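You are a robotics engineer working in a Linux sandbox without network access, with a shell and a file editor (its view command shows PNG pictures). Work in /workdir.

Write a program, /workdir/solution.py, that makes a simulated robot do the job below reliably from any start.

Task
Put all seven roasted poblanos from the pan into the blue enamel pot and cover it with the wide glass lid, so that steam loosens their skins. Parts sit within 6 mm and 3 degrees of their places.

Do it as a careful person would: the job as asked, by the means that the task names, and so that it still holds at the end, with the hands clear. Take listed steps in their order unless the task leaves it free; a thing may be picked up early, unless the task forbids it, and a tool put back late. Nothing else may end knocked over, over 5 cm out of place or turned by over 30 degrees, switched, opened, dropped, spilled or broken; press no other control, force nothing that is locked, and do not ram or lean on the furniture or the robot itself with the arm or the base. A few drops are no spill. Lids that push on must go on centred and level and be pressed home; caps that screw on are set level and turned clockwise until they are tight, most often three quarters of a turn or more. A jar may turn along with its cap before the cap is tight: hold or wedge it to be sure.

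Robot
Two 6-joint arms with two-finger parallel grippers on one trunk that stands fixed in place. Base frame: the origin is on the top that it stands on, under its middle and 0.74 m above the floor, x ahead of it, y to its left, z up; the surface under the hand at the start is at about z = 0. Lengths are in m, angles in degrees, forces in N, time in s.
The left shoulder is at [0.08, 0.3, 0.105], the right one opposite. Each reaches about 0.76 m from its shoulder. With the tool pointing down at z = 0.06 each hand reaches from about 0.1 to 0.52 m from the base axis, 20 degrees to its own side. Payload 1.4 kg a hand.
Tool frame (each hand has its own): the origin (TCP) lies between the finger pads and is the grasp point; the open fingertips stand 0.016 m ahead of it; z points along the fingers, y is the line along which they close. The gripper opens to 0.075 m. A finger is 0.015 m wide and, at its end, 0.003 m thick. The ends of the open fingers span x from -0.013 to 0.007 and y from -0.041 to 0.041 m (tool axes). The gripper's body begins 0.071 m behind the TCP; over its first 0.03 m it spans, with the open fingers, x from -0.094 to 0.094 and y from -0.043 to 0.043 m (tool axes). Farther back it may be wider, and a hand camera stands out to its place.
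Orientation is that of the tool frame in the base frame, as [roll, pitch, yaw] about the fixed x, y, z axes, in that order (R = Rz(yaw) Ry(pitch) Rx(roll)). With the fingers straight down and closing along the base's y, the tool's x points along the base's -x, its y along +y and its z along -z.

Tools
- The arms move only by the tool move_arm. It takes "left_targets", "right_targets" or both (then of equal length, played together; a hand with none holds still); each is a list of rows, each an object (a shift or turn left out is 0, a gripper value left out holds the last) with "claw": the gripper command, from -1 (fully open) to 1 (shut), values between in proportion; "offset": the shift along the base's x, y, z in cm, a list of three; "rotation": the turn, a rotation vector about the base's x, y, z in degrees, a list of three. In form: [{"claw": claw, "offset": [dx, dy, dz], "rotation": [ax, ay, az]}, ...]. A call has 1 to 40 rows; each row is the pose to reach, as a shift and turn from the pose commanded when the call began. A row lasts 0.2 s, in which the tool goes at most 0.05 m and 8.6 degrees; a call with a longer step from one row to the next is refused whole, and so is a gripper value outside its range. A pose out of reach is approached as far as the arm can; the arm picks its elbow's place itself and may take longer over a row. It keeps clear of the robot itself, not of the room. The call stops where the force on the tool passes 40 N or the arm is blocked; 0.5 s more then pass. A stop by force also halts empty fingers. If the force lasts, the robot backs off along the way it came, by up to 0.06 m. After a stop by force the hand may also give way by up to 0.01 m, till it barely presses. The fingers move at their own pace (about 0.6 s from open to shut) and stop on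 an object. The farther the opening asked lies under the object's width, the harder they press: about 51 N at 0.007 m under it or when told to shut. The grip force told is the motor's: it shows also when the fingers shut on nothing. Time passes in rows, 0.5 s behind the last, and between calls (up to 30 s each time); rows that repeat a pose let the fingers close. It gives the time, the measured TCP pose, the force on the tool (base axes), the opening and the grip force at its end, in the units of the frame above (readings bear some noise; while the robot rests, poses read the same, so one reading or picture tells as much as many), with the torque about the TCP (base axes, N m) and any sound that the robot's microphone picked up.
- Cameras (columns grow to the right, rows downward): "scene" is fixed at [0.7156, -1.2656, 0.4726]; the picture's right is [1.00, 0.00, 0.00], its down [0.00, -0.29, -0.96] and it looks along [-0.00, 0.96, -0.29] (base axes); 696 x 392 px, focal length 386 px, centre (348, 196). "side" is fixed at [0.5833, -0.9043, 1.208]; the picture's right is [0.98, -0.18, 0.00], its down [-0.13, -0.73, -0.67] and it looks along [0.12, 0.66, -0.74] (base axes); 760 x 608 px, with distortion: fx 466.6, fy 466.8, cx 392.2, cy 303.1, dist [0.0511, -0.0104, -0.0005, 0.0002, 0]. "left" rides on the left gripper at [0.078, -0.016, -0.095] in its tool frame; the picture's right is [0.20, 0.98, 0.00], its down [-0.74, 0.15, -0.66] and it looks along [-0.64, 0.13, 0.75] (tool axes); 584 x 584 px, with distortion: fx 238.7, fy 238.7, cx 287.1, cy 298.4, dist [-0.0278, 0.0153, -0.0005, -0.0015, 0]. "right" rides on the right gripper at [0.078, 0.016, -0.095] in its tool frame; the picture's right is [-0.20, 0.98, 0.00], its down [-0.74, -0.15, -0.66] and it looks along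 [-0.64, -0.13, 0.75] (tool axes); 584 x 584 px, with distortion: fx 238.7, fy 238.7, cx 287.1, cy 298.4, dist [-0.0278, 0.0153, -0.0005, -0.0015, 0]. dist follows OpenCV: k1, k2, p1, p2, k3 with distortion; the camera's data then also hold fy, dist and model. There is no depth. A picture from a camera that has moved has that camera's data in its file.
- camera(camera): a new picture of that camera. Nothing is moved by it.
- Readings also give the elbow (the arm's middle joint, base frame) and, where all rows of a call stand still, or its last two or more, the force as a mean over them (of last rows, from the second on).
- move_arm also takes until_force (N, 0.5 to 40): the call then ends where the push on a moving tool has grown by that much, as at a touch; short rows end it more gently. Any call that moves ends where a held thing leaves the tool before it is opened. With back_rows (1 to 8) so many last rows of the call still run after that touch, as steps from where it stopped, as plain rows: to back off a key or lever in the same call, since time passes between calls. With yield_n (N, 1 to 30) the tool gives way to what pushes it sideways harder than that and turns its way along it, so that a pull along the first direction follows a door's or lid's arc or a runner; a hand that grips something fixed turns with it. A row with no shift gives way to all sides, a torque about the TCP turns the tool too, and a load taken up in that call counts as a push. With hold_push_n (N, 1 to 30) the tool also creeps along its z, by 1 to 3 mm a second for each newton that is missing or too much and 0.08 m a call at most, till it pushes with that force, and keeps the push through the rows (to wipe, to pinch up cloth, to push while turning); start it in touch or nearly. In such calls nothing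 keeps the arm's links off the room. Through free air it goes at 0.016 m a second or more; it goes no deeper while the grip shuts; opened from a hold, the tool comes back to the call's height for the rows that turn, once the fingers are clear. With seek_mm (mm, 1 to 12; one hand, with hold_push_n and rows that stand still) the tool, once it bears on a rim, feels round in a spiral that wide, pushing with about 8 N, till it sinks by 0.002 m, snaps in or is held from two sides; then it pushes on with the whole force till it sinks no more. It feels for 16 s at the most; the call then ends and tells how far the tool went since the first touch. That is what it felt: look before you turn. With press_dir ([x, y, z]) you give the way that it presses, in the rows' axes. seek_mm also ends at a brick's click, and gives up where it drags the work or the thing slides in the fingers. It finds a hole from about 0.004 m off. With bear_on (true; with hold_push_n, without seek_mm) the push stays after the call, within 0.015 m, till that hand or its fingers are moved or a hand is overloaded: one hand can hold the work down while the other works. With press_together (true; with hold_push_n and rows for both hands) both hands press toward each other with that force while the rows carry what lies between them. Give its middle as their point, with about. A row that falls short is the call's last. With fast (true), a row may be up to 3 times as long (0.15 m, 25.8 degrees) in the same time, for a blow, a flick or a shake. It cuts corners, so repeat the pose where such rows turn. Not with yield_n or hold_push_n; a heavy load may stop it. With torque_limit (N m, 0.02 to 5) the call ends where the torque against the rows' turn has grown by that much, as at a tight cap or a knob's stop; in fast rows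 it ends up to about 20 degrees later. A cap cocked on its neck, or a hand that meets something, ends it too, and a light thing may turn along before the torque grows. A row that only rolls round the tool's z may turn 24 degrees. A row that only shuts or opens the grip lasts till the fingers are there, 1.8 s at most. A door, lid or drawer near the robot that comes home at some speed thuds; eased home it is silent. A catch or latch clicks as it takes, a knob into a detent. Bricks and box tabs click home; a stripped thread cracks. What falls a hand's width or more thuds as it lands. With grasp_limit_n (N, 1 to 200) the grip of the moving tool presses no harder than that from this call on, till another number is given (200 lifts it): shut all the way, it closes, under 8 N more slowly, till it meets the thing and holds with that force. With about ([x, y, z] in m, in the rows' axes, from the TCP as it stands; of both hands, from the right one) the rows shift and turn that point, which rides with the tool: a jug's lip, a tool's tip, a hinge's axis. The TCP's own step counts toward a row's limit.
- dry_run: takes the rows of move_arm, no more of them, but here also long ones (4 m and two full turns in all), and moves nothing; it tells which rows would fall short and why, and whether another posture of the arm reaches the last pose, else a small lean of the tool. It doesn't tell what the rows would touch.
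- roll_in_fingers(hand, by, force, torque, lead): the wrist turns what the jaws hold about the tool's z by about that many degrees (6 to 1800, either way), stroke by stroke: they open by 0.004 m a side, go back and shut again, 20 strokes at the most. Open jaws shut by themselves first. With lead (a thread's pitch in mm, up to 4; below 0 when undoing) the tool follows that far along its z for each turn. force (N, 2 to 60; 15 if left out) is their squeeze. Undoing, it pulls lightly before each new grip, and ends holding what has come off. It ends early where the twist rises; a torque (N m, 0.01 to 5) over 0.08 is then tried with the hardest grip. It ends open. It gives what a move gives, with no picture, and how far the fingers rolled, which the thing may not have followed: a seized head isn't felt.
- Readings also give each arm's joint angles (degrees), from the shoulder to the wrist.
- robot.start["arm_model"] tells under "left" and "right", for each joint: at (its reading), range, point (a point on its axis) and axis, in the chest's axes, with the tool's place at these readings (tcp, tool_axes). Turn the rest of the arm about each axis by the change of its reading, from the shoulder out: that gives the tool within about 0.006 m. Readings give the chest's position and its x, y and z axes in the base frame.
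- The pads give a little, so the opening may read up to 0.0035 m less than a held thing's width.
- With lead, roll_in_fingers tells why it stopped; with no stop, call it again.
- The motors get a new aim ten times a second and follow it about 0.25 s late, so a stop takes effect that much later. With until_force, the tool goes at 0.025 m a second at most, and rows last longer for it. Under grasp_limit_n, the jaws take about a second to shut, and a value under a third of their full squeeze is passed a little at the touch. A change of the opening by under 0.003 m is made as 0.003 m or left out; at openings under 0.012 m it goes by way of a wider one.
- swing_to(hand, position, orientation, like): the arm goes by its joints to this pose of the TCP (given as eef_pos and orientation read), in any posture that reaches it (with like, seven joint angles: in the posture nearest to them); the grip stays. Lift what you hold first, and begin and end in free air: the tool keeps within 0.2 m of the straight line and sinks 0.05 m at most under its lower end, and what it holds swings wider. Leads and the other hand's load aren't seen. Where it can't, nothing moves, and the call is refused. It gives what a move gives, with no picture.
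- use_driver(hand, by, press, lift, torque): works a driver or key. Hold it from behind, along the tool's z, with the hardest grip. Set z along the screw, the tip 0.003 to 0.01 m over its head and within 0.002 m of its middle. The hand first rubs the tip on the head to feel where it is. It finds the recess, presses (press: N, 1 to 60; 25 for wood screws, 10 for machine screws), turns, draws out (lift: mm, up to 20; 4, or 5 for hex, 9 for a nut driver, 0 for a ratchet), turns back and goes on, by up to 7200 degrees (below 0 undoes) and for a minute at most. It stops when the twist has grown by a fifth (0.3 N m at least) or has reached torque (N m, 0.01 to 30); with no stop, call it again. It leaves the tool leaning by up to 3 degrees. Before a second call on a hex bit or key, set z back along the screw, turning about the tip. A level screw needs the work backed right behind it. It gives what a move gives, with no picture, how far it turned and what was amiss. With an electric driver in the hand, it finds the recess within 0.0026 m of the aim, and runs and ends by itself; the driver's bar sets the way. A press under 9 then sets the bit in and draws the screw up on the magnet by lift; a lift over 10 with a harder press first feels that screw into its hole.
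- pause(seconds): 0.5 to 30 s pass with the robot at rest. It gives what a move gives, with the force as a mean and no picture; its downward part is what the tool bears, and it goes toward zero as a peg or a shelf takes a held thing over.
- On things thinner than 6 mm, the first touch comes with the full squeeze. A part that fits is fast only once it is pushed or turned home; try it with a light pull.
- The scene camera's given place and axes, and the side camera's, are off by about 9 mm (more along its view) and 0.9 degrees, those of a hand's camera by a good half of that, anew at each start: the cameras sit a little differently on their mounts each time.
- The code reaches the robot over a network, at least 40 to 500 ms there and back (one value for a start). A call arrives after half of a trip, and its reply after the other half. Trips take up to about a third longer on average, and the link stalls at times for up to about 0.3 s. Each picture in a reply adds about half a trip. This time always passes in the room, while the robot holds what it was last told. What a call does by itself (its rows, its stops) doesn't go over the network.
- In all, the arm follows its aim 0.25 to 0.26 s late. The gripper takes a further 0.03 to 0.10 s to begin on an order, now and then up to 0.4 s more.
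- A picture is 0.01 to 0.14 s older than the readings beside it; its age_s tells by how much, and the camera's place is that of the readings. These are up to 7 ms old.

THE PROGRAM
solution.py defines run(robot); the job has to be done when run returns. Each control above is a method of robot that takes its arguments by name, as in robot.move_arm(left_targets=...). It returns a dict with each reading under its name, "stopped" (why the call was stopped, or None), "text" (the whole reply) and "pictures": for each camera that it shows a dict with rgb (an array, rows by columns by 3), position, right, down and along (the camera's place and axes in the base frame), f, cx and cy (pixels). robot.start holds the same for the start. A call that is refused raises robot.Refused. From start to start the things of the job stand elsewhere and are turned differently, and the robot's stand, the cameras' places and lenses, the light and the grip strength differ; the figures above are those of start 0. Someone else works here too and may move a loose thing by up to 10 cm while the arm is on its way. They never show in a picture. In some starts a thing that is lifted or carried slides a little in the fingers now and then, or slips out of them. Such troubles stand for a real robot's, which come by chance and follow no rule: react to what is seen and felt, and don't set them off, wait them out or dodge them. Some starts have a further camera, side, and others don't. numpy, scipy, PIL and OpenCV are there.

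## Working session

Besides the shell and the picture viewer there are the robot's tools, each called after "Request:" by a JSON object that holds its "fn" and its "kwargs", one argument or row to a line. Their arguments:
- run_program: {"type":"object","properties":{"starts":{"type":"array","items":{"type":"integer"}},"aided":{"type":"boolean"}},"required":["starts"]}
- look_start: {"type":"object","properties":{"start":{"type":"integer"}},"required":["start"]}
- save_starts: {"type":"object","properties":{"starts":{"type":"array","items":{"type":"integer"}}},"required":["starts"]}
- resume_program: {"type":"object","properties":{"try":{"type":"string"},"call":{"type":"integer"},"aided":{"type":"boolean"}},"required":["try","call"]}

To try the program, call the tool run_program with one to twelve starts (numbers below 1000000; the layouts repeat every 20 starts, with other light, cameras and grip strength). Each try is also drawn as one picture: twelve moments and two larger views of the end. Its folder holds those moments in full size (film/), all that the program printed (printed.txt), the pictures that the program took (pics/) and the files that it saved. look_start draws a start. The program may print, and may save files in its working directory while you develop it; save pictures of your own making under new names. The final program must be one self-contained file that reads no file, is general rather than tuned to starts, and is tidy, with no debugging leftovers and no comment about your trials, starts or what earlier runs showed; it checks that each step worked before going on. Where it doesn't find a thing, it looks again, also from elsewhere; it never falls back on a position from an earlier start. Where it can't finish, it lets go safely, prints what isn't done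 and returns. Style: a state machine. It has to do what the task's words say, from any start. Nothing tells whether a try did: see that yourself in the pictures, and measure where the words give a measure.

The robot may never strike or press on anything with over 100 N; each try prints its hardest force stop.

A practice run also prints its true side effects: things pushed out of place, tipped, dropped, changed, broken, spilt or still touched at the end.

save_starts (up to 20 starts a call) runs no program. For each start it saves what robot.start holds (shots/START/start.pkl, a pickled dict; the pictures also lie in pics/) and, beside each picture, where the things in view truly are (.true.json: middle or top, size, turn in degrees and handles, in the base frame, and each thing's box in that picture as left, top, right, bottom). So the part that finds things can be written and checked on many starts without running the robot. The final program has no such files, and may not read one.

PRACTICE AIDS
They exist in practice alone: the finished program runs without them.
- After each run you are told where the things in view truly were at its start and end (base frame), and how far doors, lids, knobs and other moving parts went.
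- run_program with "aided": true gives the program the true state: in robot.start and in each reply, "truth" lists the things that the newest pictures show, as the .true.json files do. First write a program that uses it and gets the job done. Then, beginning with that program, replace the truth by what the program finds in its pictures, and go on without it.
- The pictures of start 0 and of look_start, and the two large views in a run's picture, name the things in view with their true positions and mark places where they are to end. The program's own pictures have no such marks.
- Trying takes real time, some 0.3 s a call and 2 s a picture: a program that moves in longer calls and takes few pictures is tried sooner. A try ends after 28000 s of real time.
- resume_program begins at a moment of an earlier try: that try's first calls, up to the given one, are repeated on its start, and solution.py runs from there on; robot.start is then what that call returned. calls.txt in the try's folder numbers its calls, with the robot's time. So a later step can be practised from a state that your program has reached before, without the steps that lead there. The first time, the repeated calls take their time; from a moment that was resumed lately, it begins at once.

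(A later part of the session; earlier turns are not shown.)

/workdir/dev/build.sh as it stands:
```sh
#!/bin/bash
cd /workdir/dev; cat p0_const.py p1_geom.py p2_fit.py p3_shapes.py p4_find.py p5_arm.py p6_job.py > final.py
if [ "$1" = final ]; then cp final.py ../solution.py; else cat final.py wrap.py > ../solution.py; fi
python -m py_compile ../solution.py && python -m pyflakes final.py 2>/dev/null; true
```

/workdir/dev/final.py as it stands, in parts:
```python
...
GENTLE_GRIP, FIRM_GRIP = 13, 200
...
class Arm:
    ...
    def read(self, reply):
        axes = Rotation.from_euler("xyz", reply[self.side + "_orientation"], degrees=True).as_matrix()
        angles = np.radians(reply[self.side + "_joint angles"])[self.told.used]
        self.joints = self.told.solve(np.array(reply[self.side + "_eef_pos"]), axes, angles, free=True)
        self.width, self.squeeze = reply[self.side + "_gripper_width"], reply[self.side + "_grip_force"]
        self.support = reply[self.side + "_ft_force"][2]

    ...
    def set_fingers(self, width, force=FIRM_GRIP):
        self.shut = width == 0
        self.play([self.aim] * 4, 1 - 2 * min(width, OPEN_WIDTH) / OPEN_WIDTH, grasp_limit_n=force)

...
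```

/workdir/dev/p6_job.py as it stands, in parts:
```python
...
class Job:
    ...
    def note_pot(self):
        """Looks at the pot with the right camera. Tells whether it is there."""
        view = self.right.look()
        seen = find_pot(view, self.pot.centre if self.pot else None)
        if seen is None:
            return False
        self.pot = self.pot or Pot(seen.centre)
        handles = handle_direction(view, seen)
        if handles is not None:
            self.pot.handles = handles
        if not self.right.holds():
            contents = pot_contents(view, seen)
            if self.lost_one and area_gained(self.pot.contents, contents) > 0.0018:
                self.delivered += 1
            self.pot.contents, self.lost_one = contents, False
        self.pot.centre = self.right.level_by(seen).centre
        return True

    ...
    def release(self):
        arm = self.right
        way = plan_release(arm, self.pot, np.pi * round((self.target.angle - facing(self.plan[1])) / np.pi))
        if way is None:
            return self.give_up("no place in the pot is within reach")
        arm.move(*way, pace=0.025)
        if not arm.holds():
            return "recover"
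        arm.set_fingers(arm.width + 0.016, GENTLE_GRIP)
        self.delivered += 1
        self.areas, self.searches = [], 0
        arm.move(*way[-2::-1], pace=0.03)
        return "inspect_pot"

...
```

Request:
{"fn": "run_program", "kwargs": {
  "starts": [1,20,24,26,29,34,231016,345677,456798,567819,678920,789041],
  "aided": false
}}

```text
start 1: the program ran to its end; ended at 555 s after 254 calls; force stops 0; side effects: none; picture: runs/029_start1/film.png
truly, at the start (base frame, m): blue enamel pot middle [0.4, 0.13, 0.055], turned 165.0 degrees; roasted poblano middle [0.536, -0.136, 0.021], turned -155.0 degrees; roasted poblano middle [0.459, -0.121, 0.021], turned 13.0 degrees; roasted poblano middle [0.379, -0.136, 0.021], turned -158.0 degrees; roasted poblano middle [0.3, -0.136, 0.021], turned -168.0 degrees; roasted poblano middle [0.504, -0.262, 0.021], turned 28.0 degrees; roasted poblano middle [0.417, -0.278, 0.021], turned -169.0 degrees; roasted poblano middle [0.334, -0.263, 0.021], turned 23.0 degrees; wide glass lid middle [0.427, 0.466, 0.03], turned 90.0 degrees; roasting pan middle [0.419, -0.2, 0.007], turned 90.0 degrees; mill spindle middle [0.305, -0.448, 0.098], turned 90.0 degrees; spindle block middle [0.305, -0.47, 0.019], turned 90.0 degrees; clay dish middle [0.16, -0.455, 0.019], turned 90.0 degrees; nylon bush middle [0.245, -0.552, 0.012], turned 90.0 degrees; feed worm middle [0.255, -0.615, 0.017], turned 90.0 degrees; crank grip middle [0.193, -0.64, 0.021], turned 90.0 degrees
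truly, at the end (base frame, m): blue enamel pot middle [0.399, 0.131, 0.055], turned 165.0 degrees; roasted poblano middle [0.477, 0.145, 0.021], turned 95.0 degrees; roasted poblano middle [0.326, 0.103, 0.021], turned -30.0 degrees; roasted poblano middle [0.482, 0.196, 0.021], turned 56.0 degrees; roasted poblano middle [0.381, 0.069, 0.035], turned 39.0 degrees; roasted poblano middle [0.349, 0.181, 0.021], turned -114.0 degrees; roasted poblano middle [0.412, 0.088, 0.021], turned -66.0 degrees; roasted poblano middle [0.409, 0.212, 0.021], turned -150.0 degrees; wide glass lid middle [0.398, 0.13, 0.132], turned 38.0 degrees; roasting pan middle [0.415, -0.2, 0.007], turned 90.0 degrees; mill spindle middle [0.305, -0.448, 0.098], turned 90.0 degrees
stop: lift row 4 (right hand): the held thing left t
{'find_pot': 1, 'approach': 12, 'survey': 6, 'recover': 1, 'find_lid': 1, 'take_lid': 1, 'seat_lid': 1} in 7 covered True t 554.2

start 20: the program ran to its end; ended at 511 s after 264 calls; force stops 0; side effects: none; picture: runs/029_start20/film.png
truly, at the start (base frame, m): blue enamel pot middle [0.348, -0.022, 0.055], turned 166.0 degrees; roasted poblano middle [0.492, -0.303, 0.021], turned -157.0 degrees; roasted poblano middle [0.416, -0.286, 0.021], turned 11.0 degrees; roasted poblano middle [0.336, -0.298, 0.021], turned -160.0 degrees; roasted poblano middle [0.257, -0.295, 0.021], turned -170.0 degrees; roasted poblano middle [0.456, -0.429, 0.021], turned 26.0 degrees; roasted poblano middle [0.369, -0.441, 0.021], turned -171.0 degrees; roasted poblano middle [0.286, -0.423, 0.021], turned 21.0 degrees; wide glass lid middle [0.373, 0.321, 0.03], turned 94.0 degrees; mill spindle middle [0.255, -0.598, 0.098], turned 90.0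 degrees; spindle block middle [0.255, -0.62, 0.019], turned 90.0 degrees; crank washer middle [0.255, -0.648, 0.039], turned 90.0 degrees; clay dish middle [0.11, -0.605, 0.019], turned 90.0 degrees; nylon bush middle [0.195, -0.702, 0.012], turned 90.0 degrees; roasting pan middle [0.373, -0.364, 0.007], turned 88.0 degrees; wing nut middle [0.275, -0.75, 0.01], turned -170.0 degrees
truly, at the end (base frame, m): blue enamel pot middle [0.348, -0.022, 0.055], turned 166.0 degrees; roasted poblano middle [0.337, 0.091, 0.025], turned -95.0 degrees; roasted poblano middle [0.34, -0.046, 0.021], turned 48.0 degrees; roasted poblano middle [0.29, 0.019, 0.021], turned -61.0 degrees; roasted poblano middle [0.281, -0.056, 0.021], turned 72.0 degrees; roasted poblano middle [0.384, 0.02, 0.021], turned 45.0 degrees; roasted poblano middle [0.447, -0.006, 0.021], turned 37.0 degrees; roasted poblano middle [0.393, -0.044, 0.021], turned -126.0 degrees; wide glass lid middle [0.349, -0.022, 0.132], turned 34.0 degrees; roasting pan middle [0.373, -0.364, 0.007], turned 88.0 degrees; mill spindle middle [0.255, -0.598, 0.098], turned 90.0 degrees
Not done, because no further poblano was found: 6 of 7 poblanos are known to be in the pot, and it is covered.
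{'find_pot': 1, 'approach': 9, 'survey': 27, 'recover': 1, 'find_lid': 2, 'take_lid': 2, 'seat_lid': 1} in 6 covered True t 510.7

start 24: the program ran to its end; ended at 437 s after 217 calls; force stops 0; side effects: none; picture: runs/029_start24/film.png
truly, at the start (base frame, m): blue enamel pot middle [0.343, 0.08, 0.055], turned 168.0 degrees; roasted poblano middle [0.494, -0.213, 0.021], turned -161.0 degrees; roasted poblano middle [0.419, -0.191, 0.021], turned 8.0 degrees; roasted poblano middle [0.338, -0.199, 0.021], turned -164.0 degrees; roasted poblano middle [0.259, -0.191, 0.021], turned -174.0 degrees; roasted poblano middle [0.45, -0.336, 0.021], turned 23.0 degrees; roasted poblano middle [0.363, -0.343, 0.021], turned -175.0 degrees; roasted poblano middle [0.282, -0.321, 0.021], turned 18.0 degrees; wide glass lid middle [0.387, 0.433, 0.03], turned 89.0 degrees; roasting pan middle [0.372, -0.266, 0.007], turned 85.0 degrees; mill spindle middle [0.255, -0.498, 0.098], turned 90.0 degrees; spindle block middle [0.255, -0.52, 0.019], turned 90.0 degrees; clay dish middle [0.11, -0.505, 0.019], turned 90.0 degrees; nylon bush middle [0.195, -0.602, 0.012], turned 90.0 degrees; feed worm middle [0.205, -0.665, 0.017], turned 90.0 degrees; corn husk tamale middle [0.301, 0.152, -0.284], turned 90.0 degrees
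truly, at the end (base frame, m): blue enamel pot middle [0.343, 0.08, 0.055], turned 168.0 degrees; roasted poblano middle [0.415, 0.107, 0.037], turned 96.0 degrees; roasted poblano middle [0.407, 0.063, 0.021], turned 79.0 degrees; roasted poblano middle [0.377, 0.134, 0.021], turned 129.0 degrees; roasted poblano middle [0.349, 0.174, 0.021], turned 128.0 degrees; roasted poblano middle [0.278, 0.053, 0.021], turned 83.0 degrees; roasted poblano middle [0.346, 0.007, 0.021], turned -30.0 degrees; roasted poblano middle [0.304, 0.106, 0.021], turned 59.0 degrees; wide glass lid middle [0.343, 0.079, 0.132], turned 29.0 degrees; roasting pan middle [0.372, -0.266, 0.007], turned 85.0 degrees; mill spindle middle [0.255, -0.498, 0.098], turned 90.0 degrees
{'find_pot': 1, 'approach': 9, 'survey': 4, 'find_lid': 1, 'take_lid': 1, 'seat_lid': 1} in 7 covered True t 436.5

start 26: the program ran to its end; ended at 407 s after 204 calls; force stops 0; side effects: none; picture: runs/029_start26/film.png
truly, at the start (base frame, m): blue enamel pot middle [0.35, 0.08, 0.055], turned 165.0 degrees; roasted poblano middle [0.487, -0.186, 0.021], turned -156.0 degrees; roasted poblano middle [0.411, -0.17, 0.021], turned 13.0 degrees; roasted poblano middle [0.331, -0.186, 0.021], turned -159.0 degrees; roasted poblano middle [0.251, -0.185, 0.021], turned -169.0 degrees; roasted poblano middle [0.455, -0.312, 0.021], turned 28.0 degrees; roasted poblano middle [0.368, -0.327, 0.021], turned -170.0 degrees; roasted poblano middle [0.285, -0.312, 0.021], turned 23.0 degrees; wide glass lid middle [0.37, 0.419, 0.03], turned 91.0 degrees; roasting pan middle [0.37, -0.25, 0.007], turned 90.0 degrees; mill spindle middle [0.255, -0.498, 0.098], turned 90.0 degrees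; spindle block middle [0.255, -0.52, 0.019], turned 90.0 degrees; crank washer middle [0.255, -0.548, 0.039], turned 90.0 degrees; clay dish middle [0.11, -0.505, 0.019], turned 90.0 degrees; nylon bush middle [0.195, -0.602, 0.012], turned 90.0 degrees; wing nut middle [0.275, -0.65, 0.01], turned -170.0 degrees
truly, at the end (base frame, m): blue enamel pot middle [0.35, 0.08, 0.055], turned 165.0 degrees; roasted poblano middle [0.292, 0.02, 0.028], turned 69.0 degrees; roasted poblano middle [0.425, 0.056, 0.021], turned 73.0 degrees; roasted poblano middle [0.354, 0.008, 0.021], turned -21.0 degrees; roasted poblano middle [0.373, 0.169, 0.021], turned 122.0 degrees; roasted poblano middle [0.322, 0.122, 0.021], turned 64.0 degrees; roasted poblano middle [0.281, 0.07, 0.021], turned -103.0 degrees; roasted poblano middle [0.408, 0.135, 0.021], turned 145.0 degrees; wide glass lid middle [0.35, 0.08, 0.132], turned 32.0 degrees; roasting pan middle [0.37, -0.25, 0.007], turned 90.0 degrees; mill spindle middle [0.255, -0.498, 0.098], turned 90.0 degrees
{'find_pot': 1, 'approach': 9, 'survey': 4, 'find_lid': 1, 'take_lid': 1, 'seat_lid': 1} in 7 covered True t 406.0

start 29: the program ran to its end; ended at 384 s after 207 calls; force stops 0; side effects: none; picture: runs/029_start29/film.png
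truly, at the start (base frame, m): blue enamel pot middle [0.4, -0.02, 0.055], turned 165.0 degrees; roasted poblano middle [0.541, -0.293, 0.021], turned -156.0 degrees; roasted poblano middle [0.465, -0.277, 0.021], turned 13.0 degrees; roasted poblano middle [0.385, -0.292, 0.021], turned -159.0 degrees; roasted poblano middle [0.305, -0.292, 0.021], turned -169.0 degrees; roasted poblano middle [0.508, -0.419, 0.021], turned 28.0 degrees; roasted poblano middle [0.422, -0.434, 0.021], turned -170.0 degrees; roasted poblano middle [0.339, -0.419, 0.021], turned 23.0 degrees; wide glass lid middle [0.437, 0.326, 0.03], turned 95.0 degrees; roasting pan middle [0.424, -0.357, 0.007], turned 90.0 degrees; mill spindle middle [0.305, -0.598, 0.098], turned 90.0 degrees; spindle block middle [0.305, -0.62, 0.019], turned 90.0 degrees; crank washer middle [0.305, -0.648, 0.039], turned 90.0 degrees; clay dish middle [0.16, -0.605, 0.019], turned 90.0 degrees; slotted divider middle [0.369, 0.27, -0.31], turned 90.0 degrees; slotted divider middle [0.333, 0.27, -0.31], turned 90.0 degrees
truly, at the end (base frame, m): blue enamel pot middle [0.4, -0.02, 0.055], turned 165.0 degrees; roasted poblano middle [0.351, 0.002, 0.032], turned 21.0 degrees; roasted poblano middle [0.339, -0.041, 0.021], turned 69.0 degrees; roasted poblano middle [0.451, 0.035, 0.021], turned -172.0 degrees; roasted poblano middle [0.427, -0.099, 0.021], turned -18.0 degrees; roasted poblano middle [0.418, -0.035, 0.021], turned 82.0 degrees; roasted poblano middle [0.502, -0.032, 0.026], turned 178.0 degrees; roasted poblano middle [0.391, 0.032, 0.021], turned 50.0 degrees; wide glass lid middle [0.4, -0.019, 0.132], turned 51.0 degrees; roasting pan middle [0.424, -0.356, 0.007], turned 90.0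 degrees; mill spindle middle [0.305, -0.598, 0.098], turned 90.0 degrees; spindle block middle [0.305, -0.62, 0.019], turned 90.0 degrees; crank washer middle [0.305, -0.648, 0.039], turned 90.0 degrees; clay dish middle [0.16, -0.605, 0.019], turned 90.0 degrees
{'find_pot': 1, 'approach': 9, 'survey': 4, 'find_lid': 1, 'take_lid': 1, 'seat_lid': 1} in 7 covered True t 383.9

start 34: the program ran to its end; ended at 384 s after 212 calls; force stops 0; side effects: none; picture: runs/029_start34/film.png
truly, at the start (base frame, m): blue enamel pot middle [0.35, 0.08, 0.055], turned 165.0 degrees; roasted poblano middle [0.497, -0.205, 0.021], turned -158.0 degrees; roasted poblano middle [0.422, -0.186, 0.021], turned 10.0 degrees; roasted poblano middle [0.341, -0.197, 0.021], turned -161.0 degrees; roasted poblano middle [0.262, -0.193, 0.021], turned -171.0 degrees; roasted poblano middle [0.459, -0.33, 0.021], turned 25.0 degrees; roasted poblano middle [0.372, -0.341, 0.021], turned -172.0 degrees; roasted poblano middle [0.29, -0.321, 0.021], turned 20.0 degrees; wide glass lid middle [0.401, 0.422, 0.03], turned 86.0 degrees; roasting pan middle [0.377, -0.263, 0.007], turned 87.0 degrees; mill spindle middle [0.255, -0.498, 0.098], turned 90.0 degrees; spindle block middle [0.255, -0.52, 0.019], turned 90.0 degrees; crank washer middle [0.255, -0.548, 0.039], turned 90.0 degrees; clay dish middle [0.11, -0.505, 0.019], turned 90.0 degrees; nylon bush middle [0.195, -0.602, 0.012], turned 90.0 degrees; wing nut middle [0.275, -0.65, 0.01], turned -170.0 degrees
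truly, at the end (base frame, m): blue enamel pot middle [0.35, 0.08, 0.055], turned 165.0 degrees; roasted poblano middle [0.446, 0.1, 0.021], turned -157.0 degrees; roasted poblano middle [0.369, 0.012, 0.021], turned 156.0 degrees; roasted poblano middle [0.286, 0.127, 0.021], turned -78.0 degrees; roasted poblano middle [0.36, 0.182, 0.021], turned 120.0 degrees; roasted poblano middle [0.385, 0.141, 0.021], turned -54.0 degrees; roasted poblano middle [0.37, 0.088, 0.021], turned -84.0 degrees; roasted poblano middle [0.298, 0.041, 0.021], turned 104.0 degrees; wide glass lid middle [0.349, 0.081, 0.132], turned 29.0 degrees; roasting pan middle [0.377, -0.263, 0.007], turned 87.0 degrees; mill spindle middle [0.255, -0.498, 0.098], turned 90.0 degrees
{'find_pot': 1, 'approach': 10, 'survey': 6, 'find_lid': 1, 'take_lid': 1, 'seat_lid': 1} in 7 covered True t 383.8

start 231016: the program ran to its end; ended at 415 s after 201 calls; force stops 0; side effects: none; picture: runs/029_start231016/film.png
truly, at the start (base frame, m): blue enamel pot middle [0.258, -0.005, 0.055], turned 175.0 degrees; roasted poblano middle [0.492, -0.279, 0.021], turned -154.0 degrees; roasted poblano middle [0.415, -0.265, 0.021], turned 14.0 degrees; roasted poblano middle [0.336, -0.282, 0.021], turned -157.0 degrees; roasted poblano middle [0.256, -0.284, 0.021], turned -167.0 degrees; roasted poblano middle [0.463, -0.406, 0.021], turned 29.0 degrees; roasted poblano middle [0.376, -0.423, 0.021], turned -168.0 degrees; roasted poblano middle [0.293, -0.41, 0.021], turned 24.0 degrees; wide glass lid middle [0.365, 0.323, 0.03], turned 95.0 degrees; roasting pan middle [0.377, -0.346, 0.007], turned 91.0 degrees; mill spindle middle [0.255, -0.598, 0.098], turned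 90.0 degrees; spindle block middle [0.255, -0.62, 0.019], turned 90.0 degrees; slotted divider middle [0.319, 0.27, -0.31], turned 90.0 degrees; clay dish middle [0.11, -0.605, 0.019], turned 90.0 degrees; slotted divider middle [0.283, 0.27, -0.31], turned 90.0 degrees; corn husk tamale middle [0.301, -0.152, -0.284], turned 90.0 degrees
truly, at the end (base frame, m): blue enamel pot middle [0.258, -0.005, 0.055], turned 175.0 degrees; roasted poblano middle [0.32, -0.053, 0.031], turned 85.0 degrees; roasted poblano middle [0.291, 0.0, 0.021], turned 97.0 degrees; roasted poblano middle [0.188, 0.002, 0.021], turned -127.0 degrees; roasted poblano middle [0.328, 0.046, 0.022], turned -179.0 degrees; roasted poblano middle [0.253, -0.07, 0.021], turned 146.0 degrees; roasted poblano middle [0.372, -0.019, 0.026], turned 157.0 degrees; roasted poblano middle [0.244, 0.058, 0.021], turned 152.0 degrees; wide glass lid middle [0.257, -0.004, 0.132], turned 32.0 degrees; roasting pan middle [0.377, -0.346, 0.007], turned 91.0 degrees; mill spindle middle [0.255, -0.598, 0.098], turned 90.0 degrees
{'find_pot': 1, 'approach': 9, 'survey': 4, 'find_lid': 1, 'take_lid': 1, 'seat_lid': 1} in 7 covered True t 414.4

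start 345677: the program ran to its end; ended at 439 s after 226 calls; force stops 0; side effects: none; picture: runs/029_start345677/film.png
truly, at the start (base frame, m): blue enamel pot middle [0.4, 0.13, 0.055], turned 165.0 degrees; roasted poblano middle [0.55, -0.155, 0.021], turned -159.0 degrees; roasted poblano middle [0.475, -0.135, 0.021], turned 9.0 degrees; roasted poblano middle [0.394, -0.145, 0.021], turned -162.0 degrees; roasted poblano middle [0.315, -0.14, 0.021], turned -172.0 degrees; roasted poblano middle [0.51, -0.279, 0.021], turned 24.0 degrees; roasted poblano middle [0.423, -0.289, 0.021], turned -173.0 degrees; roasted poblano middle [0.341, -0.269, 0.021], turned 19.0 degrees; wide glass lid middle [0.477, 0.489, 0.03], turned 0.0 degrees; roasting pan middle [0.43, -0.212, 0.007], turned 86.0 degrees; mill spindle middle [0.305, -0.448, 0.098], turned 90.0 degrees; spindle block middle [0.305, -0.47, 0.019], turned 90.0 degrees; clay dish middle [0.16, -0.455, 0.019], turned 90.0 degrees; nylon bush middle [0.245, -0.552, 0.012], turned 90.0 degrees; feed worm middle [0.255, -0.615, 0.017], turned 90.0 degrees; corn husk tamale middle [0.351, 0.202, -0.284], turned 90.0 degrees
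truly, at the end (base frame, m): blue enamel pot middle [0.4, 0.13, 0.055], turned 165.0 degrees; roasted poblano middle [0.471, 0.093, 0.029], turned -159.0 degrees; roasted poblano middle [0.375, 0.197, 0.026], turned 26.0 degrees; roasted poblano middle [0.406, 0.069, 0.021], turned 164.0 degrees; roasted poblano middle [0.349, 0.1, 0.021], turned 106.0 degrees; roasted poblano middle [0.441, 0.147, 0.021], turned -87.0 degrees; roasted poblano middle [0.448, 0.202, 0.021], turned -45.0 degrees; roasted poblano middle [0.353, 0.154, 0.021], turned 60.0 degrees; wide glass lid middle [0.399, 0.129, 0.132], turned -50.0 degrees; roasting pan middle [0.43, -0.212, 0.007], turned 86.0 degrees; mill spindle middle [0.305, -0.448, 0.098], turned 90.0 degrees
{'find_pot': 1, 'approach': 11, 'survey': 6, 'find_lid': 1, 'take_lid': 1, 'seat_lid': 1} in 7 covered True t 438.3

start 456798: the program ran to its end; ended at 401 s after 215 calls; force stops 0; side effects: none; picture: runs/029_start456798/film.png
truly, at the start (base frame, m): blue enamel pot middle [0.38, 0.135, 0.055], turned 168.0 degrees; roasted poblano middle [0.558, -0.145, 0.021], turned -155.0 degrees; roasted poblano middle [0.481, -0.13, 0.021], turned 13.0 degrees; roasted poblano middle [0.401, -0.146, 0.021], turned -158.0 degrees; roasted poblano middle [0.322, -0.146, 0.021], turned -168.0 degrees; roasted poblano middle [0.526, -0.272, 0.021], turned 28.0 degrees; roasted poblano middle [0.44, -0.288, 0.021], turned -169.0 degrees; roasted poblano middle [0.357, -0.273, 0.021], turned 23.0 degrees; wide glass lid middle [0.425, 0.461, 0.03], turned 90.0 degrees; roasting pan middle [0.441, -0.21, 0.007], turned 90.0 degrees; mill spindle middle [0.305, -0.448, 0.098], turned 90.0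 degrees; spindle block middle [0.305, -0.47, 0.019], turned 90.0 degrees; crank washer middle [0.305, -0.498, 0.039], turned 90.0 degrees; clay dish middle [0.16, -0.455, 0.019], turned 90.0 degrees; nylon bush middle [0.245, -0.552, 0.012], turned 90.0 degrees; wing nut middle [0.325, -0.6, 0.01], turned -170.0 degrees
truly, at the end (base frame, m): blue enamel pot middle [0.379, 0.136, 0.055], turned 169.0 degrees; roasted poblano middle [0.329, 0.185, 0.031], turned -85.0 degrees; roasted poblano middle [0.449, 0.129, 0.021], turned 74.0 degrees; roasted poblano middle [0.374, 0.202, 0.021], turned 51.0 degrees; roasted poblano middle [0.369, 0.069, 0.034], turned 31.0 degrees; roasted poblano middle [0.312, 0.116, 0.021], turned -82.0 degrees; roasted poblano middle [0.397, 0.097, 0.021], turned 35.0 degrees; roasted poblano middle [0.446, 0.201, 0.021], turned -116.0 degrees; wide glass lid middle [0.38, 0.135, 0.132], turned 36.0 degrees; roasting pan middle [0.441, -0.21, 0.007], turned 90.0 degrees; mill spindle middle [0.305, -0.448, 0.098], turned 90.0 degrees
{'find_pot': 2, 'approach': 9, 'survey': 4, 'find_lid': 1, 'take_lid': 1, 'seat_lid': 1} in 7 covered True t 400.5

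start 567819: the program ran to its end; ended at 389 s after 208 calls; force stops 0; side effects: none; picture: runs/029_start567819/film.png
truly, at the start (base frame, m): blue enamel pot middle [0.388, 0.134, 0.055], turned -174.0 degrees; roasted poblano middle [0.541, -0.137, 0.021], turned -153.0 degrees; roasted poblano middle [0.464, -0.125, 0.021], turned 15.0 degrees; roasted poblano middle [0.385, -0.144, 0.021], turned -156.0 degrees; roasted poblano middle [0.306, -0.148, 0.021], turned -166.0 degrees; roasted poblano middle [0.515, -0.265, 0.021], turned 30.0 degrees; roasted poblano middle [0.429, -0.284, 0.021], turned -167.0 degrees; roasted poblano middle [0.345, -0.273, 0.021], turned 25.0 degrees; wide glass lid middle [0.428, 0.488, 0.03], turned -163.0 degrees; roasting pan middle [0.427, -0.207, 0.007], turned 93.0 degrees; mill spindle middle [0.305, -0.448, 0.098], turned 90.0 degrees; spindle block middle [0.305, -0.47, 0.019], turned 90.0 degrees; crank washer middle [0.305, -0.498, 0.039], turned 90.0 degrees; clay dish middle [0.16, -0.455, 0.019], turned 90.0 degrees; nylon bush middle [0.245, -0.552, 0.012], turned 90.0 degrees; wing nut middle [0.325, -0.6, 0.01], turned -170.0 degrees
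truly, at the end (base frame, m): blue enamel pot middle [0.388, 0.134, 0.055], turned -174.0 degrees; roasted poblano middle [0.408, 0.218, 0.038], turned -43.0 degrees; roasted poblano middle [0.377, 0.141, 0.032], turned 155.0 degrees; roasted poblano middle [0.399, 0.073, 0.021], turned 151.0 degrees; roasted poblano middle [0.452, 0.142, 0.021], turned -100.0 degrees; roasted poblano middle [0.371, 0.207, 0.021], turned 107.0 degrees; roasted poblano middle [0.322, 0.112, 0.021], turned -35.0 degrees; roasted poblano middle [0.452, 0.191, 0.021], turned 99.0 degrees; wide glass lid middle [0.387, 0.133, 0.132], turned 141.0 degrees; roasting pan middle [0.427, -0.207, 0.007], turned 93.0 degrees; mill spindle middle [0.305, -0.448, 0.098], turned 90.0 degrees
{'find_pot': 1, 'approach': 10, 'survey': 5, 'find_lid': 1, 'take_lid': 1, 'seat_lid': 1} in 7 covered True t 388.4

start 678920: the program ran to its end; ended at 405 s after 212 calls; force stops 0; side effects: none; picture: runs/029_start678920/film.png
truly, at the start (base frame, m): blue enamel pot middle [0.348, -0.022, 0.055], turned 166.0 degrees; roasted poblano middle [0.492, -0.303, 0.021], turned -157.0 degrees; roasted poblano middle [0.416, -0.286, 0.021], turned 11.0 degrees; roasted poblano middle [0.336, -0.298, 0.021], turned -160.0 degrees; roasted poblano middle [0.257, -0.295, 0.021], turned -170.0 degrees; roasted poblano middle [0.456, -0.429, 0.021], turned 26.0 degrees; roasted poblano middle [0.369, -0.441, 0.021], turned -171.0 degrees; roasted poblano middle [0.286, -0.423, 0.021], turned 21.0 degrees; wide glass lid middle [0.373, 0.321, 0.03], turned 94.0 degrees; mill spindle middle [0.255, -0.598, 0.098], turned 90.0 degrees; spindle block middle [0.255, -0.62, 0.019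], turned 90.0 degrees; crank washer middle [0.255, -0.648, 0.039], turned 90.0 degrees; clay dish middle [0.11, -0.605, 0.019], turned 90.0 degrees; nylon bush middle [0.195, -0.702, 0.012], turned 90.0 degrees; roasting pan middle [0.373, -0.364, 0.007], turned 88.0 degrees; wing nut middle [0.275, -0.75, 0.01], turned -170.0 degrees
truly, at the end (base frame, m): blue enamel pot middle [0.348, -0.022, 0.055], turned 166.0 degrees; roasted poblano middle [0.276, -0.009, 0.035], turned 60.0 degrees; roasted poblano middle [0.327, 0.034, 0.021], turned 84.0 degrees; roasted poblano middle [0.336, -0.043, 0.021], turned 44.0 degrees; roasted poblano middle [0.302, -0.075, 0.021], turned -129.0 degrees; roasted poblano middle [0.403, 0.086, 0.026], turned -110.0 degrees; roasted poblano middle [0.4, 0.027, 0.024], turned -140.0 degrees; roasted poblano middle [0.406, -0.047, 0.021], turned -148.0 degrees; wide glass lid middle [0.347, -0.021, 0.132], turned 41.0 degrees; roasting pan middle [0.373, -0.364, 0.007], turned 88.0 degrees; mill spindle middle [0.255, -0.598, 0.098], turned 90.0 degrees
{'find_pot': 1, 'approach': 10, 'survey': 5, 'find_lid': 1, 'take_lid': 1, 'seat_lid': 1} in 7 covered True t 404.8

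start 789041: the program ran to its end; ended at 410 s after 218 calls; force stops 0; side effects: none; picture: runs/029_start789041/film.png
truly, at the start (base frame, m): blue enamel pot middle [0.4, 0.13, 0.055], turned 165.0 degrees; roasted poblano middle [0.536, -0.136, 0.021], turned -155.0 degrees; roasted poblano middle [0.459, -0.121, 0.021], turned 13.0 degrees; roasted poblano middle [0.379, -0.136, 0.021], turned -158.0 degrees; roasted poblano middle [0.3, -0.136, 0.021], turned -168.0 degrees; roasted poblano middle [0.504, -0.262, 0.021], turned 28.0 degrees; roasted poblano middle [0.417, -0.278, 0.021], turned -169.0 degrees; roasted poblano middle [0.334, -0.263, 0.021], turned 23.0 degrees; wide glass lid middle [0.427, 0.466, 0.03], turned 90.0 degrees; roasting pan middle [0.419, -0.2, 0.007], turned 90.0 degrees; mill spindle middle [0.305, -0.448, 0.098], turned 90.0 degrees; spindle block middle [0.305, -0.47, 0.019], turned 90.0 degrees; crank washer middle [0.305, -0.498, 0.039], turned 90.0 degrees; clay dish middle [0.16, -0.455, 0.019], turned 90.0 degrees; nylon bush middle [0.245, -0.552, 0.012], turned 90.0 degrees; feed worm middle [0.255, -0.615, 0.017], turned 90.0 degrees
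truly, at the end (base frame, m): blue enamel pot middle [0.4, 0.13, 0.055], turned 165.0 degrees; roasted poblano middle [0.375, 0.18, 0.026], turned -136.0 degrees; roasted poblano middle [0.461, 0.143, 0.026], turned 108.0 degrees; roasted poblano middle [0.48, 0.201, 0.021], turned 72.0 degrees; roasted poblano middle [0.442, 0.095, 0.032], turned 165.0 degrees; roasted poblano middle [0.384, 0.061, 0.021], turned -102.0 degrees; roasted poblano middle [0.338, 0.119, 0.021], turned 166.0 degrees; roasted poblano middle [0.414, 0.21, 0.021], turned -153.0 degrees; wide glass lid middle [0.398, 0.13, 0.132], turned 40.0 degrees; roasting pan middle [0.419, -0.2, 0.007], turned 90.0 degrees; mill spindle middle [0.305, -0.448, 0.098], turned 90.0 degrees
{'find_pot': 2, 'approach': 9, 'survey': 4, 'find_lid': 1, 'take_lid': 1, 'seat_lid': 1} in 7 covered True t 410.2
```

```bash
cd /workdir/dev; python summ.py 029 | grep "start20 \|start1 \|456798\|789041" | cut -c1-360; grep -B12 -A14 "STATE recover " ../runs/029_start20/dev.log | cut -c1-180; for r in 456798 789041; do echo == $r; grep -B5 -A4 "STATE find_pot" ../runs/029_start$r/dev.log | tail -10 | cut -c1-160; done
```

```text
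029_start1 find_pot s G498/9.9(r-2) z61 G495/11.5(r-0) z53 G414/9.3(r-2) <<row 4 (right hand): the held thing lef>> recover s G483/9.0(r-4) z77 DRAW G513/9.1(r-4) z85 G483/11.2(r-4) z86 G477/8.5(r-5) z99 s G480/7.7(r-4) z94 s s s watch_pot find_lid take_lid watch_pot seat_lid R R R R R check_cover R
029_start20 find_pot s G483/9.0(r-2) z34 G493/10.5(r-4) z52 G469/11.6(r-4) z51 G483/9.8(r-4) z52 G473/11.5(r-4) z76 G490/9.9(r-4) z101 G490/10.0(r-4) z100 EXC Trouble('the right hand fell short') recover s s s s s s s s s s s s s s s s s s s s s s s s s s watch_pot find_lid take_lid find_lid take_lid watch_pot seat_lid R R R R R R R check_cover R
029_start456798 find_pot s G483/10.0(r+1) z45 G475/10.3(r+2) z61 G483/10.7(r+2) z64 G493/9.8(r+2) z76 find_pot G493/11.1(r+2) z83 G483/9.9(r+2) z83 G468/10.5(r+2) z83 s s s watch_pot find_lid take_lid watch_pot seat_lid R R R R R check_cover R
029_start789041 find_pot s G477/8.8(r-2) z60 G496/10.6(r+0) z53 G470/10.8(r-2) z89 G485/9.5(r-4) z87 find_pot G488/9.5(r-4) z86 G481/8.2(r-4) z90 G488/9.6(r-4) z74 s s s watch_pot find_lid take_lid watch_pot seat_lid R R R R check_cover R
   move r ok goal [ 0.365 -0.459  0.019] err [0.8 0.5 0.8] lean 0 roll 66 w 0.0749 F [0.4, -1.4, 5.4] call 159
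   move r ok goal [ 0.365 -0.459  0.014] err [-0.1 -2.   5.7] lean 0 roll 66 w 0.0749 F [2.2, -1.8, 7.9] call 160
STATE lift t 330.4 call 163 skewR [ 5.5 -1.1  0.5] -0.0041 w 0.049 gf 10.0 in 6
   move r ok goal [ 0.365 -0.46   0.071] err [ 1.2 -0.1 -0.3] lean 0 roll 66 w 0.049 F [0.1, 0.7, -3.6] call 164
STATE carry t 332.5 call 164 skewR [ 5.5 -1.1  0.5] -0.0041 w 0.049 gf 10.4 in 6
   move r ok goal [ 0.313 -0.039  0.186] err [1.6 1.8 1.3] lean 2 roll 85 w 0.0486 F [-1.0, -1.7, -0.9] call 165
   look 31 right
      find_pot (array([ 0.3431, -0.0043,  0.0015, -0.0047,  0.0071]), 0.78)
      handle_direction None
STATE release t 338.1 call 166 skewR [ 5.4 -1.   0.5] -0.0041 w 0.0486 gf 8.6 in 6
   move r ok goal [0.423 0.006 0.1  ] err [8.5 4.7 0.2] lean 0 roll -81 w 0.0479 F [-6.0, -7.2, -4.1] call 168
   EXC Trouble('the right hand fell short')
STATE recover t 353.0 call 170 skewR [ 5.4 -1.   0.5] -0.0041 w 0.0637 gf 0.0 in 6
   move r ok goal [0.433 0.012 0.185] err [5.5 6.4 6.9] lean 13 roll -81 w 0.0637 F [-2.0, -3.4, -3.5] call 171
STATE inspect_pot t 355.0 call 171 skewR [ 5.4 -1.   0.5] -0.0041 w 0.0637 gf 0.0 in 6
   move r ok goal [ 0.312 -0.037  0.187] err [ -7.1 -11.1  -2.9] lean 5 roll -73 w 0.0749 F [3.0, 2.7, 2.0] call 172
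   look 32 right
      find_pot (array([ 0.3379, -0.0022,  0.0006, -0.0049, -0.0076]), 0.97)
      handle_direction -18
STATE approach t 357.1 call 173 skewR [ 5.4 -1.2  0.4] -0.0041 w 0.0749 gf 0.0 in 6
STATE survey t 357.1 call 173 skewR [ 5.4 -1.2  0.4] -0.0041 w 0.0749 gf 0.0 in 6
   move r ok goal [0.351 0.032 0.295] err [ 0.3 -0.6  1.8] lean 24 roll -114 w 0.0749 F [-1.0, -5.0, -5.4] call 174
   look 33 right
      find_poblanos 
STATE survey t 360.7 call 175 skewR [ 5.4 -1.2  0.4] -0.0041 w 0.0749 gf 0.1 in 6
   move r ok goal [ 0.348 -0.291  0.303] err [-8.  -3.9  0.3] lean 23 roll -114 w 0.0749 F [1.9, 1.5, 3.5] call 176
   look 34 right
== 456798
   move r ok goal [0.319 0.105 0.185] err [3.4 5.3 1.1] lean 30 roll 4 w 0.0651 F [-0.1, -0.4, -1.7] call 102
STATE inspect_pot t 203.2 call 102 skewR [-3.3  0.7  0.7] 0.0016 w 0.0651 gf 0.0 in 4
   move r ok goal [0.361 0.09  0.185] err [-3.5 -3.  -7.5] lean 33 roll -1 w 0.075 F [4.3, 4.7, 2.5] call 103
   look 20 right
      find_pot None
STATE find_pot t 204.8 call 104 skewR [-3.3  0.7  0.7] 0.0016 w 0.075 gf 0.2 in 4
   move r ok goal [0.294 0.005 0.284] err [-0.7 -0.2 -2.8] lean 33 roll -6 w 0.075 F [3.0, 3.5, 5.4] call 105
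   look 21 right
      find_pot (array([ 0.3867,  0.1251, -0.0023,  0.0002,  0.0026]), 0.81)
      handle_direction -9
== 789041
   move r ok goal [0.388 0.076 0.196] err [ 3.1 -0.9  2.8] lean 30 roll -5 w 0.0648 F [-0.1, 1.2, -2.1] call 105
STATE inspect_pot t 205.1 call 105 skewR [ 2.4 -2.4  2.4] -0.0035 w 0.0648 gf 0.0 in 4
   move r ok goal [0.371 0.11  0.196] err [-2.2 -0.1  0.4] lean 33 roll -1 w 0.0747 F [-4.2, -5.9, -3.2] call 106
   look 20 right
      find_pot None
STATE find_pot t 206.7 call 107 skewR [ 2.4 -2.4  2.4] -0.0035 w 0.0747 gf 0.1 in 4
   move r ok goal [0.305 0.027 0.294] err [1.1 0.  5. ] lean 32 roll -6 w 0.0747 F [3.2, 3.2, 5.5] call 108
   look 21 right
      find_pot (array([ 0.3978,  0.1399,  0.0086, -0.0057,  0.0015]), 0.84)
      handle_direction -11
```

```bash
cd /workdir; cat > solution.py <<'E'
def run(robot):
    print([l for l in robot.start['text'].split('\n') if not l.startswith(('left_', 'chest', 'clock'))])
    r = robot.move_arm(right_targets=[{'claw': -0.7}] + [{}] * 3, grasp_limit_n=13)
    print([l for l in r['text'].split('\n') if not l.startswith(('left_', 'chest', 'clock'))])
    print(robot.start.get('arm_model', {}).get('right', {}).get('range'))
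E
sed -n 165,172p runs/029_start20/calls.txt
```

```text
165 338.1 s move_arm
166 338.4 s camera
167 347.9 s move_arm
168 350.0 s move_arm
169 352.0 s move_arm
170 353.0 s swing_to
171 355.0 s move_arm
172 357.1 s move_arm
```

Request:
{"fn": "resume_program", "kwargs": {
  "try": "029_start20",
  "call": 168
}}

```text
start 20: the program ran to its end; ended at 352 s after 1 calls; force stops 0; side effects: none; picture: runs/030_start20/film.png
truly, at the start (base frame, m): blue enamel pot middle [0.348, -0.022, 0.055], turned 166.0 degrees; roasted poblano middle [0.492, -0.303, 0.021], turned -157.0 degrees; roasted poblano middle [0.416, -0.286, 0.021], turned 11.0 degrees; roasted poblano middle [0.336, -0.298, 0.021], turned -160.0 degrees; roasted poblano middle [0.257, -0.295, 0.021], turned -170.0 degrees; roasted poblano middle [0.456, -0.429, 0.021], turned 26.0 degrees; roasted poblano middle [0.369, -0.441, 0.021], turned -171.0 degrees; roasted poblano middle [0.286, -0.423, 0.021], turned 21.0 degrees; wide glass lid middle [0.373, 0.321, 0.03], turned 94.0 degrees; mill spindle middle [0.255, -0.598, 0.098], turned 90.0 degrees; spindle block middle [0.255, -0.62, 0.019], turned 90.0 degrees; crank washer middle [0.255, -0.648, 0.039], turned 90.0 degrees; clay dish middle [0.11, -0.605, 0.019], turned 90.0 degrees; nylon bush middle [0.195, -0.702, 0.012], turned 90.0 degrees; roasting pan middle [0.373, -0.364, 0.007], turned 88.0 degrees; wing nut middle [0.275, -0.75, 0.01], turned -170.0 degrees
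truly, at the end (base frame, m): blue enamel pot middle [0.348, -0.022, 0.055], turned 166.0 degrees; roasted poblano middle [0.337, 0.091, 0.025], turned -95.0 degrees; roasted poblano middle [0.34, -0.046, 0.021], turned 47.0 degrees; roasted poblano middle [0.29, 0.019, 0.021], turned -60.0 degrees; roasted poblano middle [0.281, -0.056, 0.021], turned 71.0 degrees; roasted poblano middle [0.384, 0.02, 0.021], turned 45.0 degrees; roasted poblano middle [0.447, -0.006, 0.021], turned -160.0 degrees; roasted poblano middle [0.393, -0.044, 0.021], turned -126.0 degrees; wide glass lid middle [0.373, 0.321, 0.03], turned 94.0 degrees; roasting pan middle [0.373, -0.364, 0.007], turned 88.0 degrees; corn husk tamale middle [0.301, -0.016, -0.284], turned 90.0 degrees; corn husk tamale middle [0.301, 0.052, -0.284], turned 90.0 degrees; corn husk tamale middle [0.301, -0.084, -0.284], turned 90.0 degrees; corn husk tamale middle [0.301, -0.152, -0.284], turned 90.0 degrees; banana leaf tamale middle [0.229, -0.016, -0.284], turned 90.0 degrees; banana leaf tamale middle [0.229, 0.052, -0.284], turned 90.0 degrees
['right_eef_pos: [0.4319, 0.0106, 0.1041]', 'right_orientation: [-172.2, 0.4, -53.6]', 'right_ft_force: [-6.4, -6.6, -4.4]', 'right_wrist_torque: [0.19, -0.28, -0.07]', 'right_gripper_width: 0.0479', 'right_grip_force: 11.4', 'right_joint angles: [45.3, 46.1, 0.0, 45.2, 80.9, 90.9, -81.1]', 'right_elbow: [0.208, -0.151, 0.2879]', "right joints allow a turn about the tool's z of: [10.0, -30.0]"]
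['right_eef_pos: [0.4331, 0.012, 0.1049]', 'right_orientation: [-171.7, 0.3, -53.6]', 'right_ft_force: [0.7, 0.7, 0.0]', 'right_mean force: [0.01, -0.13, 0.07]', 'right_wrist_torque: [0.0, -0.01, 0.01]', 'right_gripper_width: 0.0637', 'right_grip_force: 0.0', 'right_joint angles: [45.4, 46.2, 0.0, 44.9, 80.6, 91.0, -81.1]', 'right_elbow: [0.2079, -0.15, 0.288]', "right hand out of reach, approached as far as the arm can: row 1 (row 1: the arm can't take that pose from this posture; short by 0.0 m and 3.0 degrees)", "right joints allow a turn about the tool's z of: [20.0, -30.0]"]
[[-148.0, 173.0], [-88.0, 118.0], [0.0, 0.0], [2.0, 175.0], [-88.0, 88.0], [2.0, 178.0], [-118.0, 118.0]]
```

```bash
cd /workdir/dev; python - <<'E'
s=open('p6_job.py').read()
old='''        arm.set_fingers(arm.width + 0.016, GENTLE_GRIP)
        self.delivered += 1
        self.areas, self.searches = [], 0
'''
new='''        self.delivered += 1
        self.areas, self.searches = [], 0
        arm.set_fingers(arm.width + 0.016, GENTLE_GRIP)
'''
assert old in s; open('p6_job.py','w').write(s.replace(old,new))
E
./build.sh
```

```text
(no output)
```

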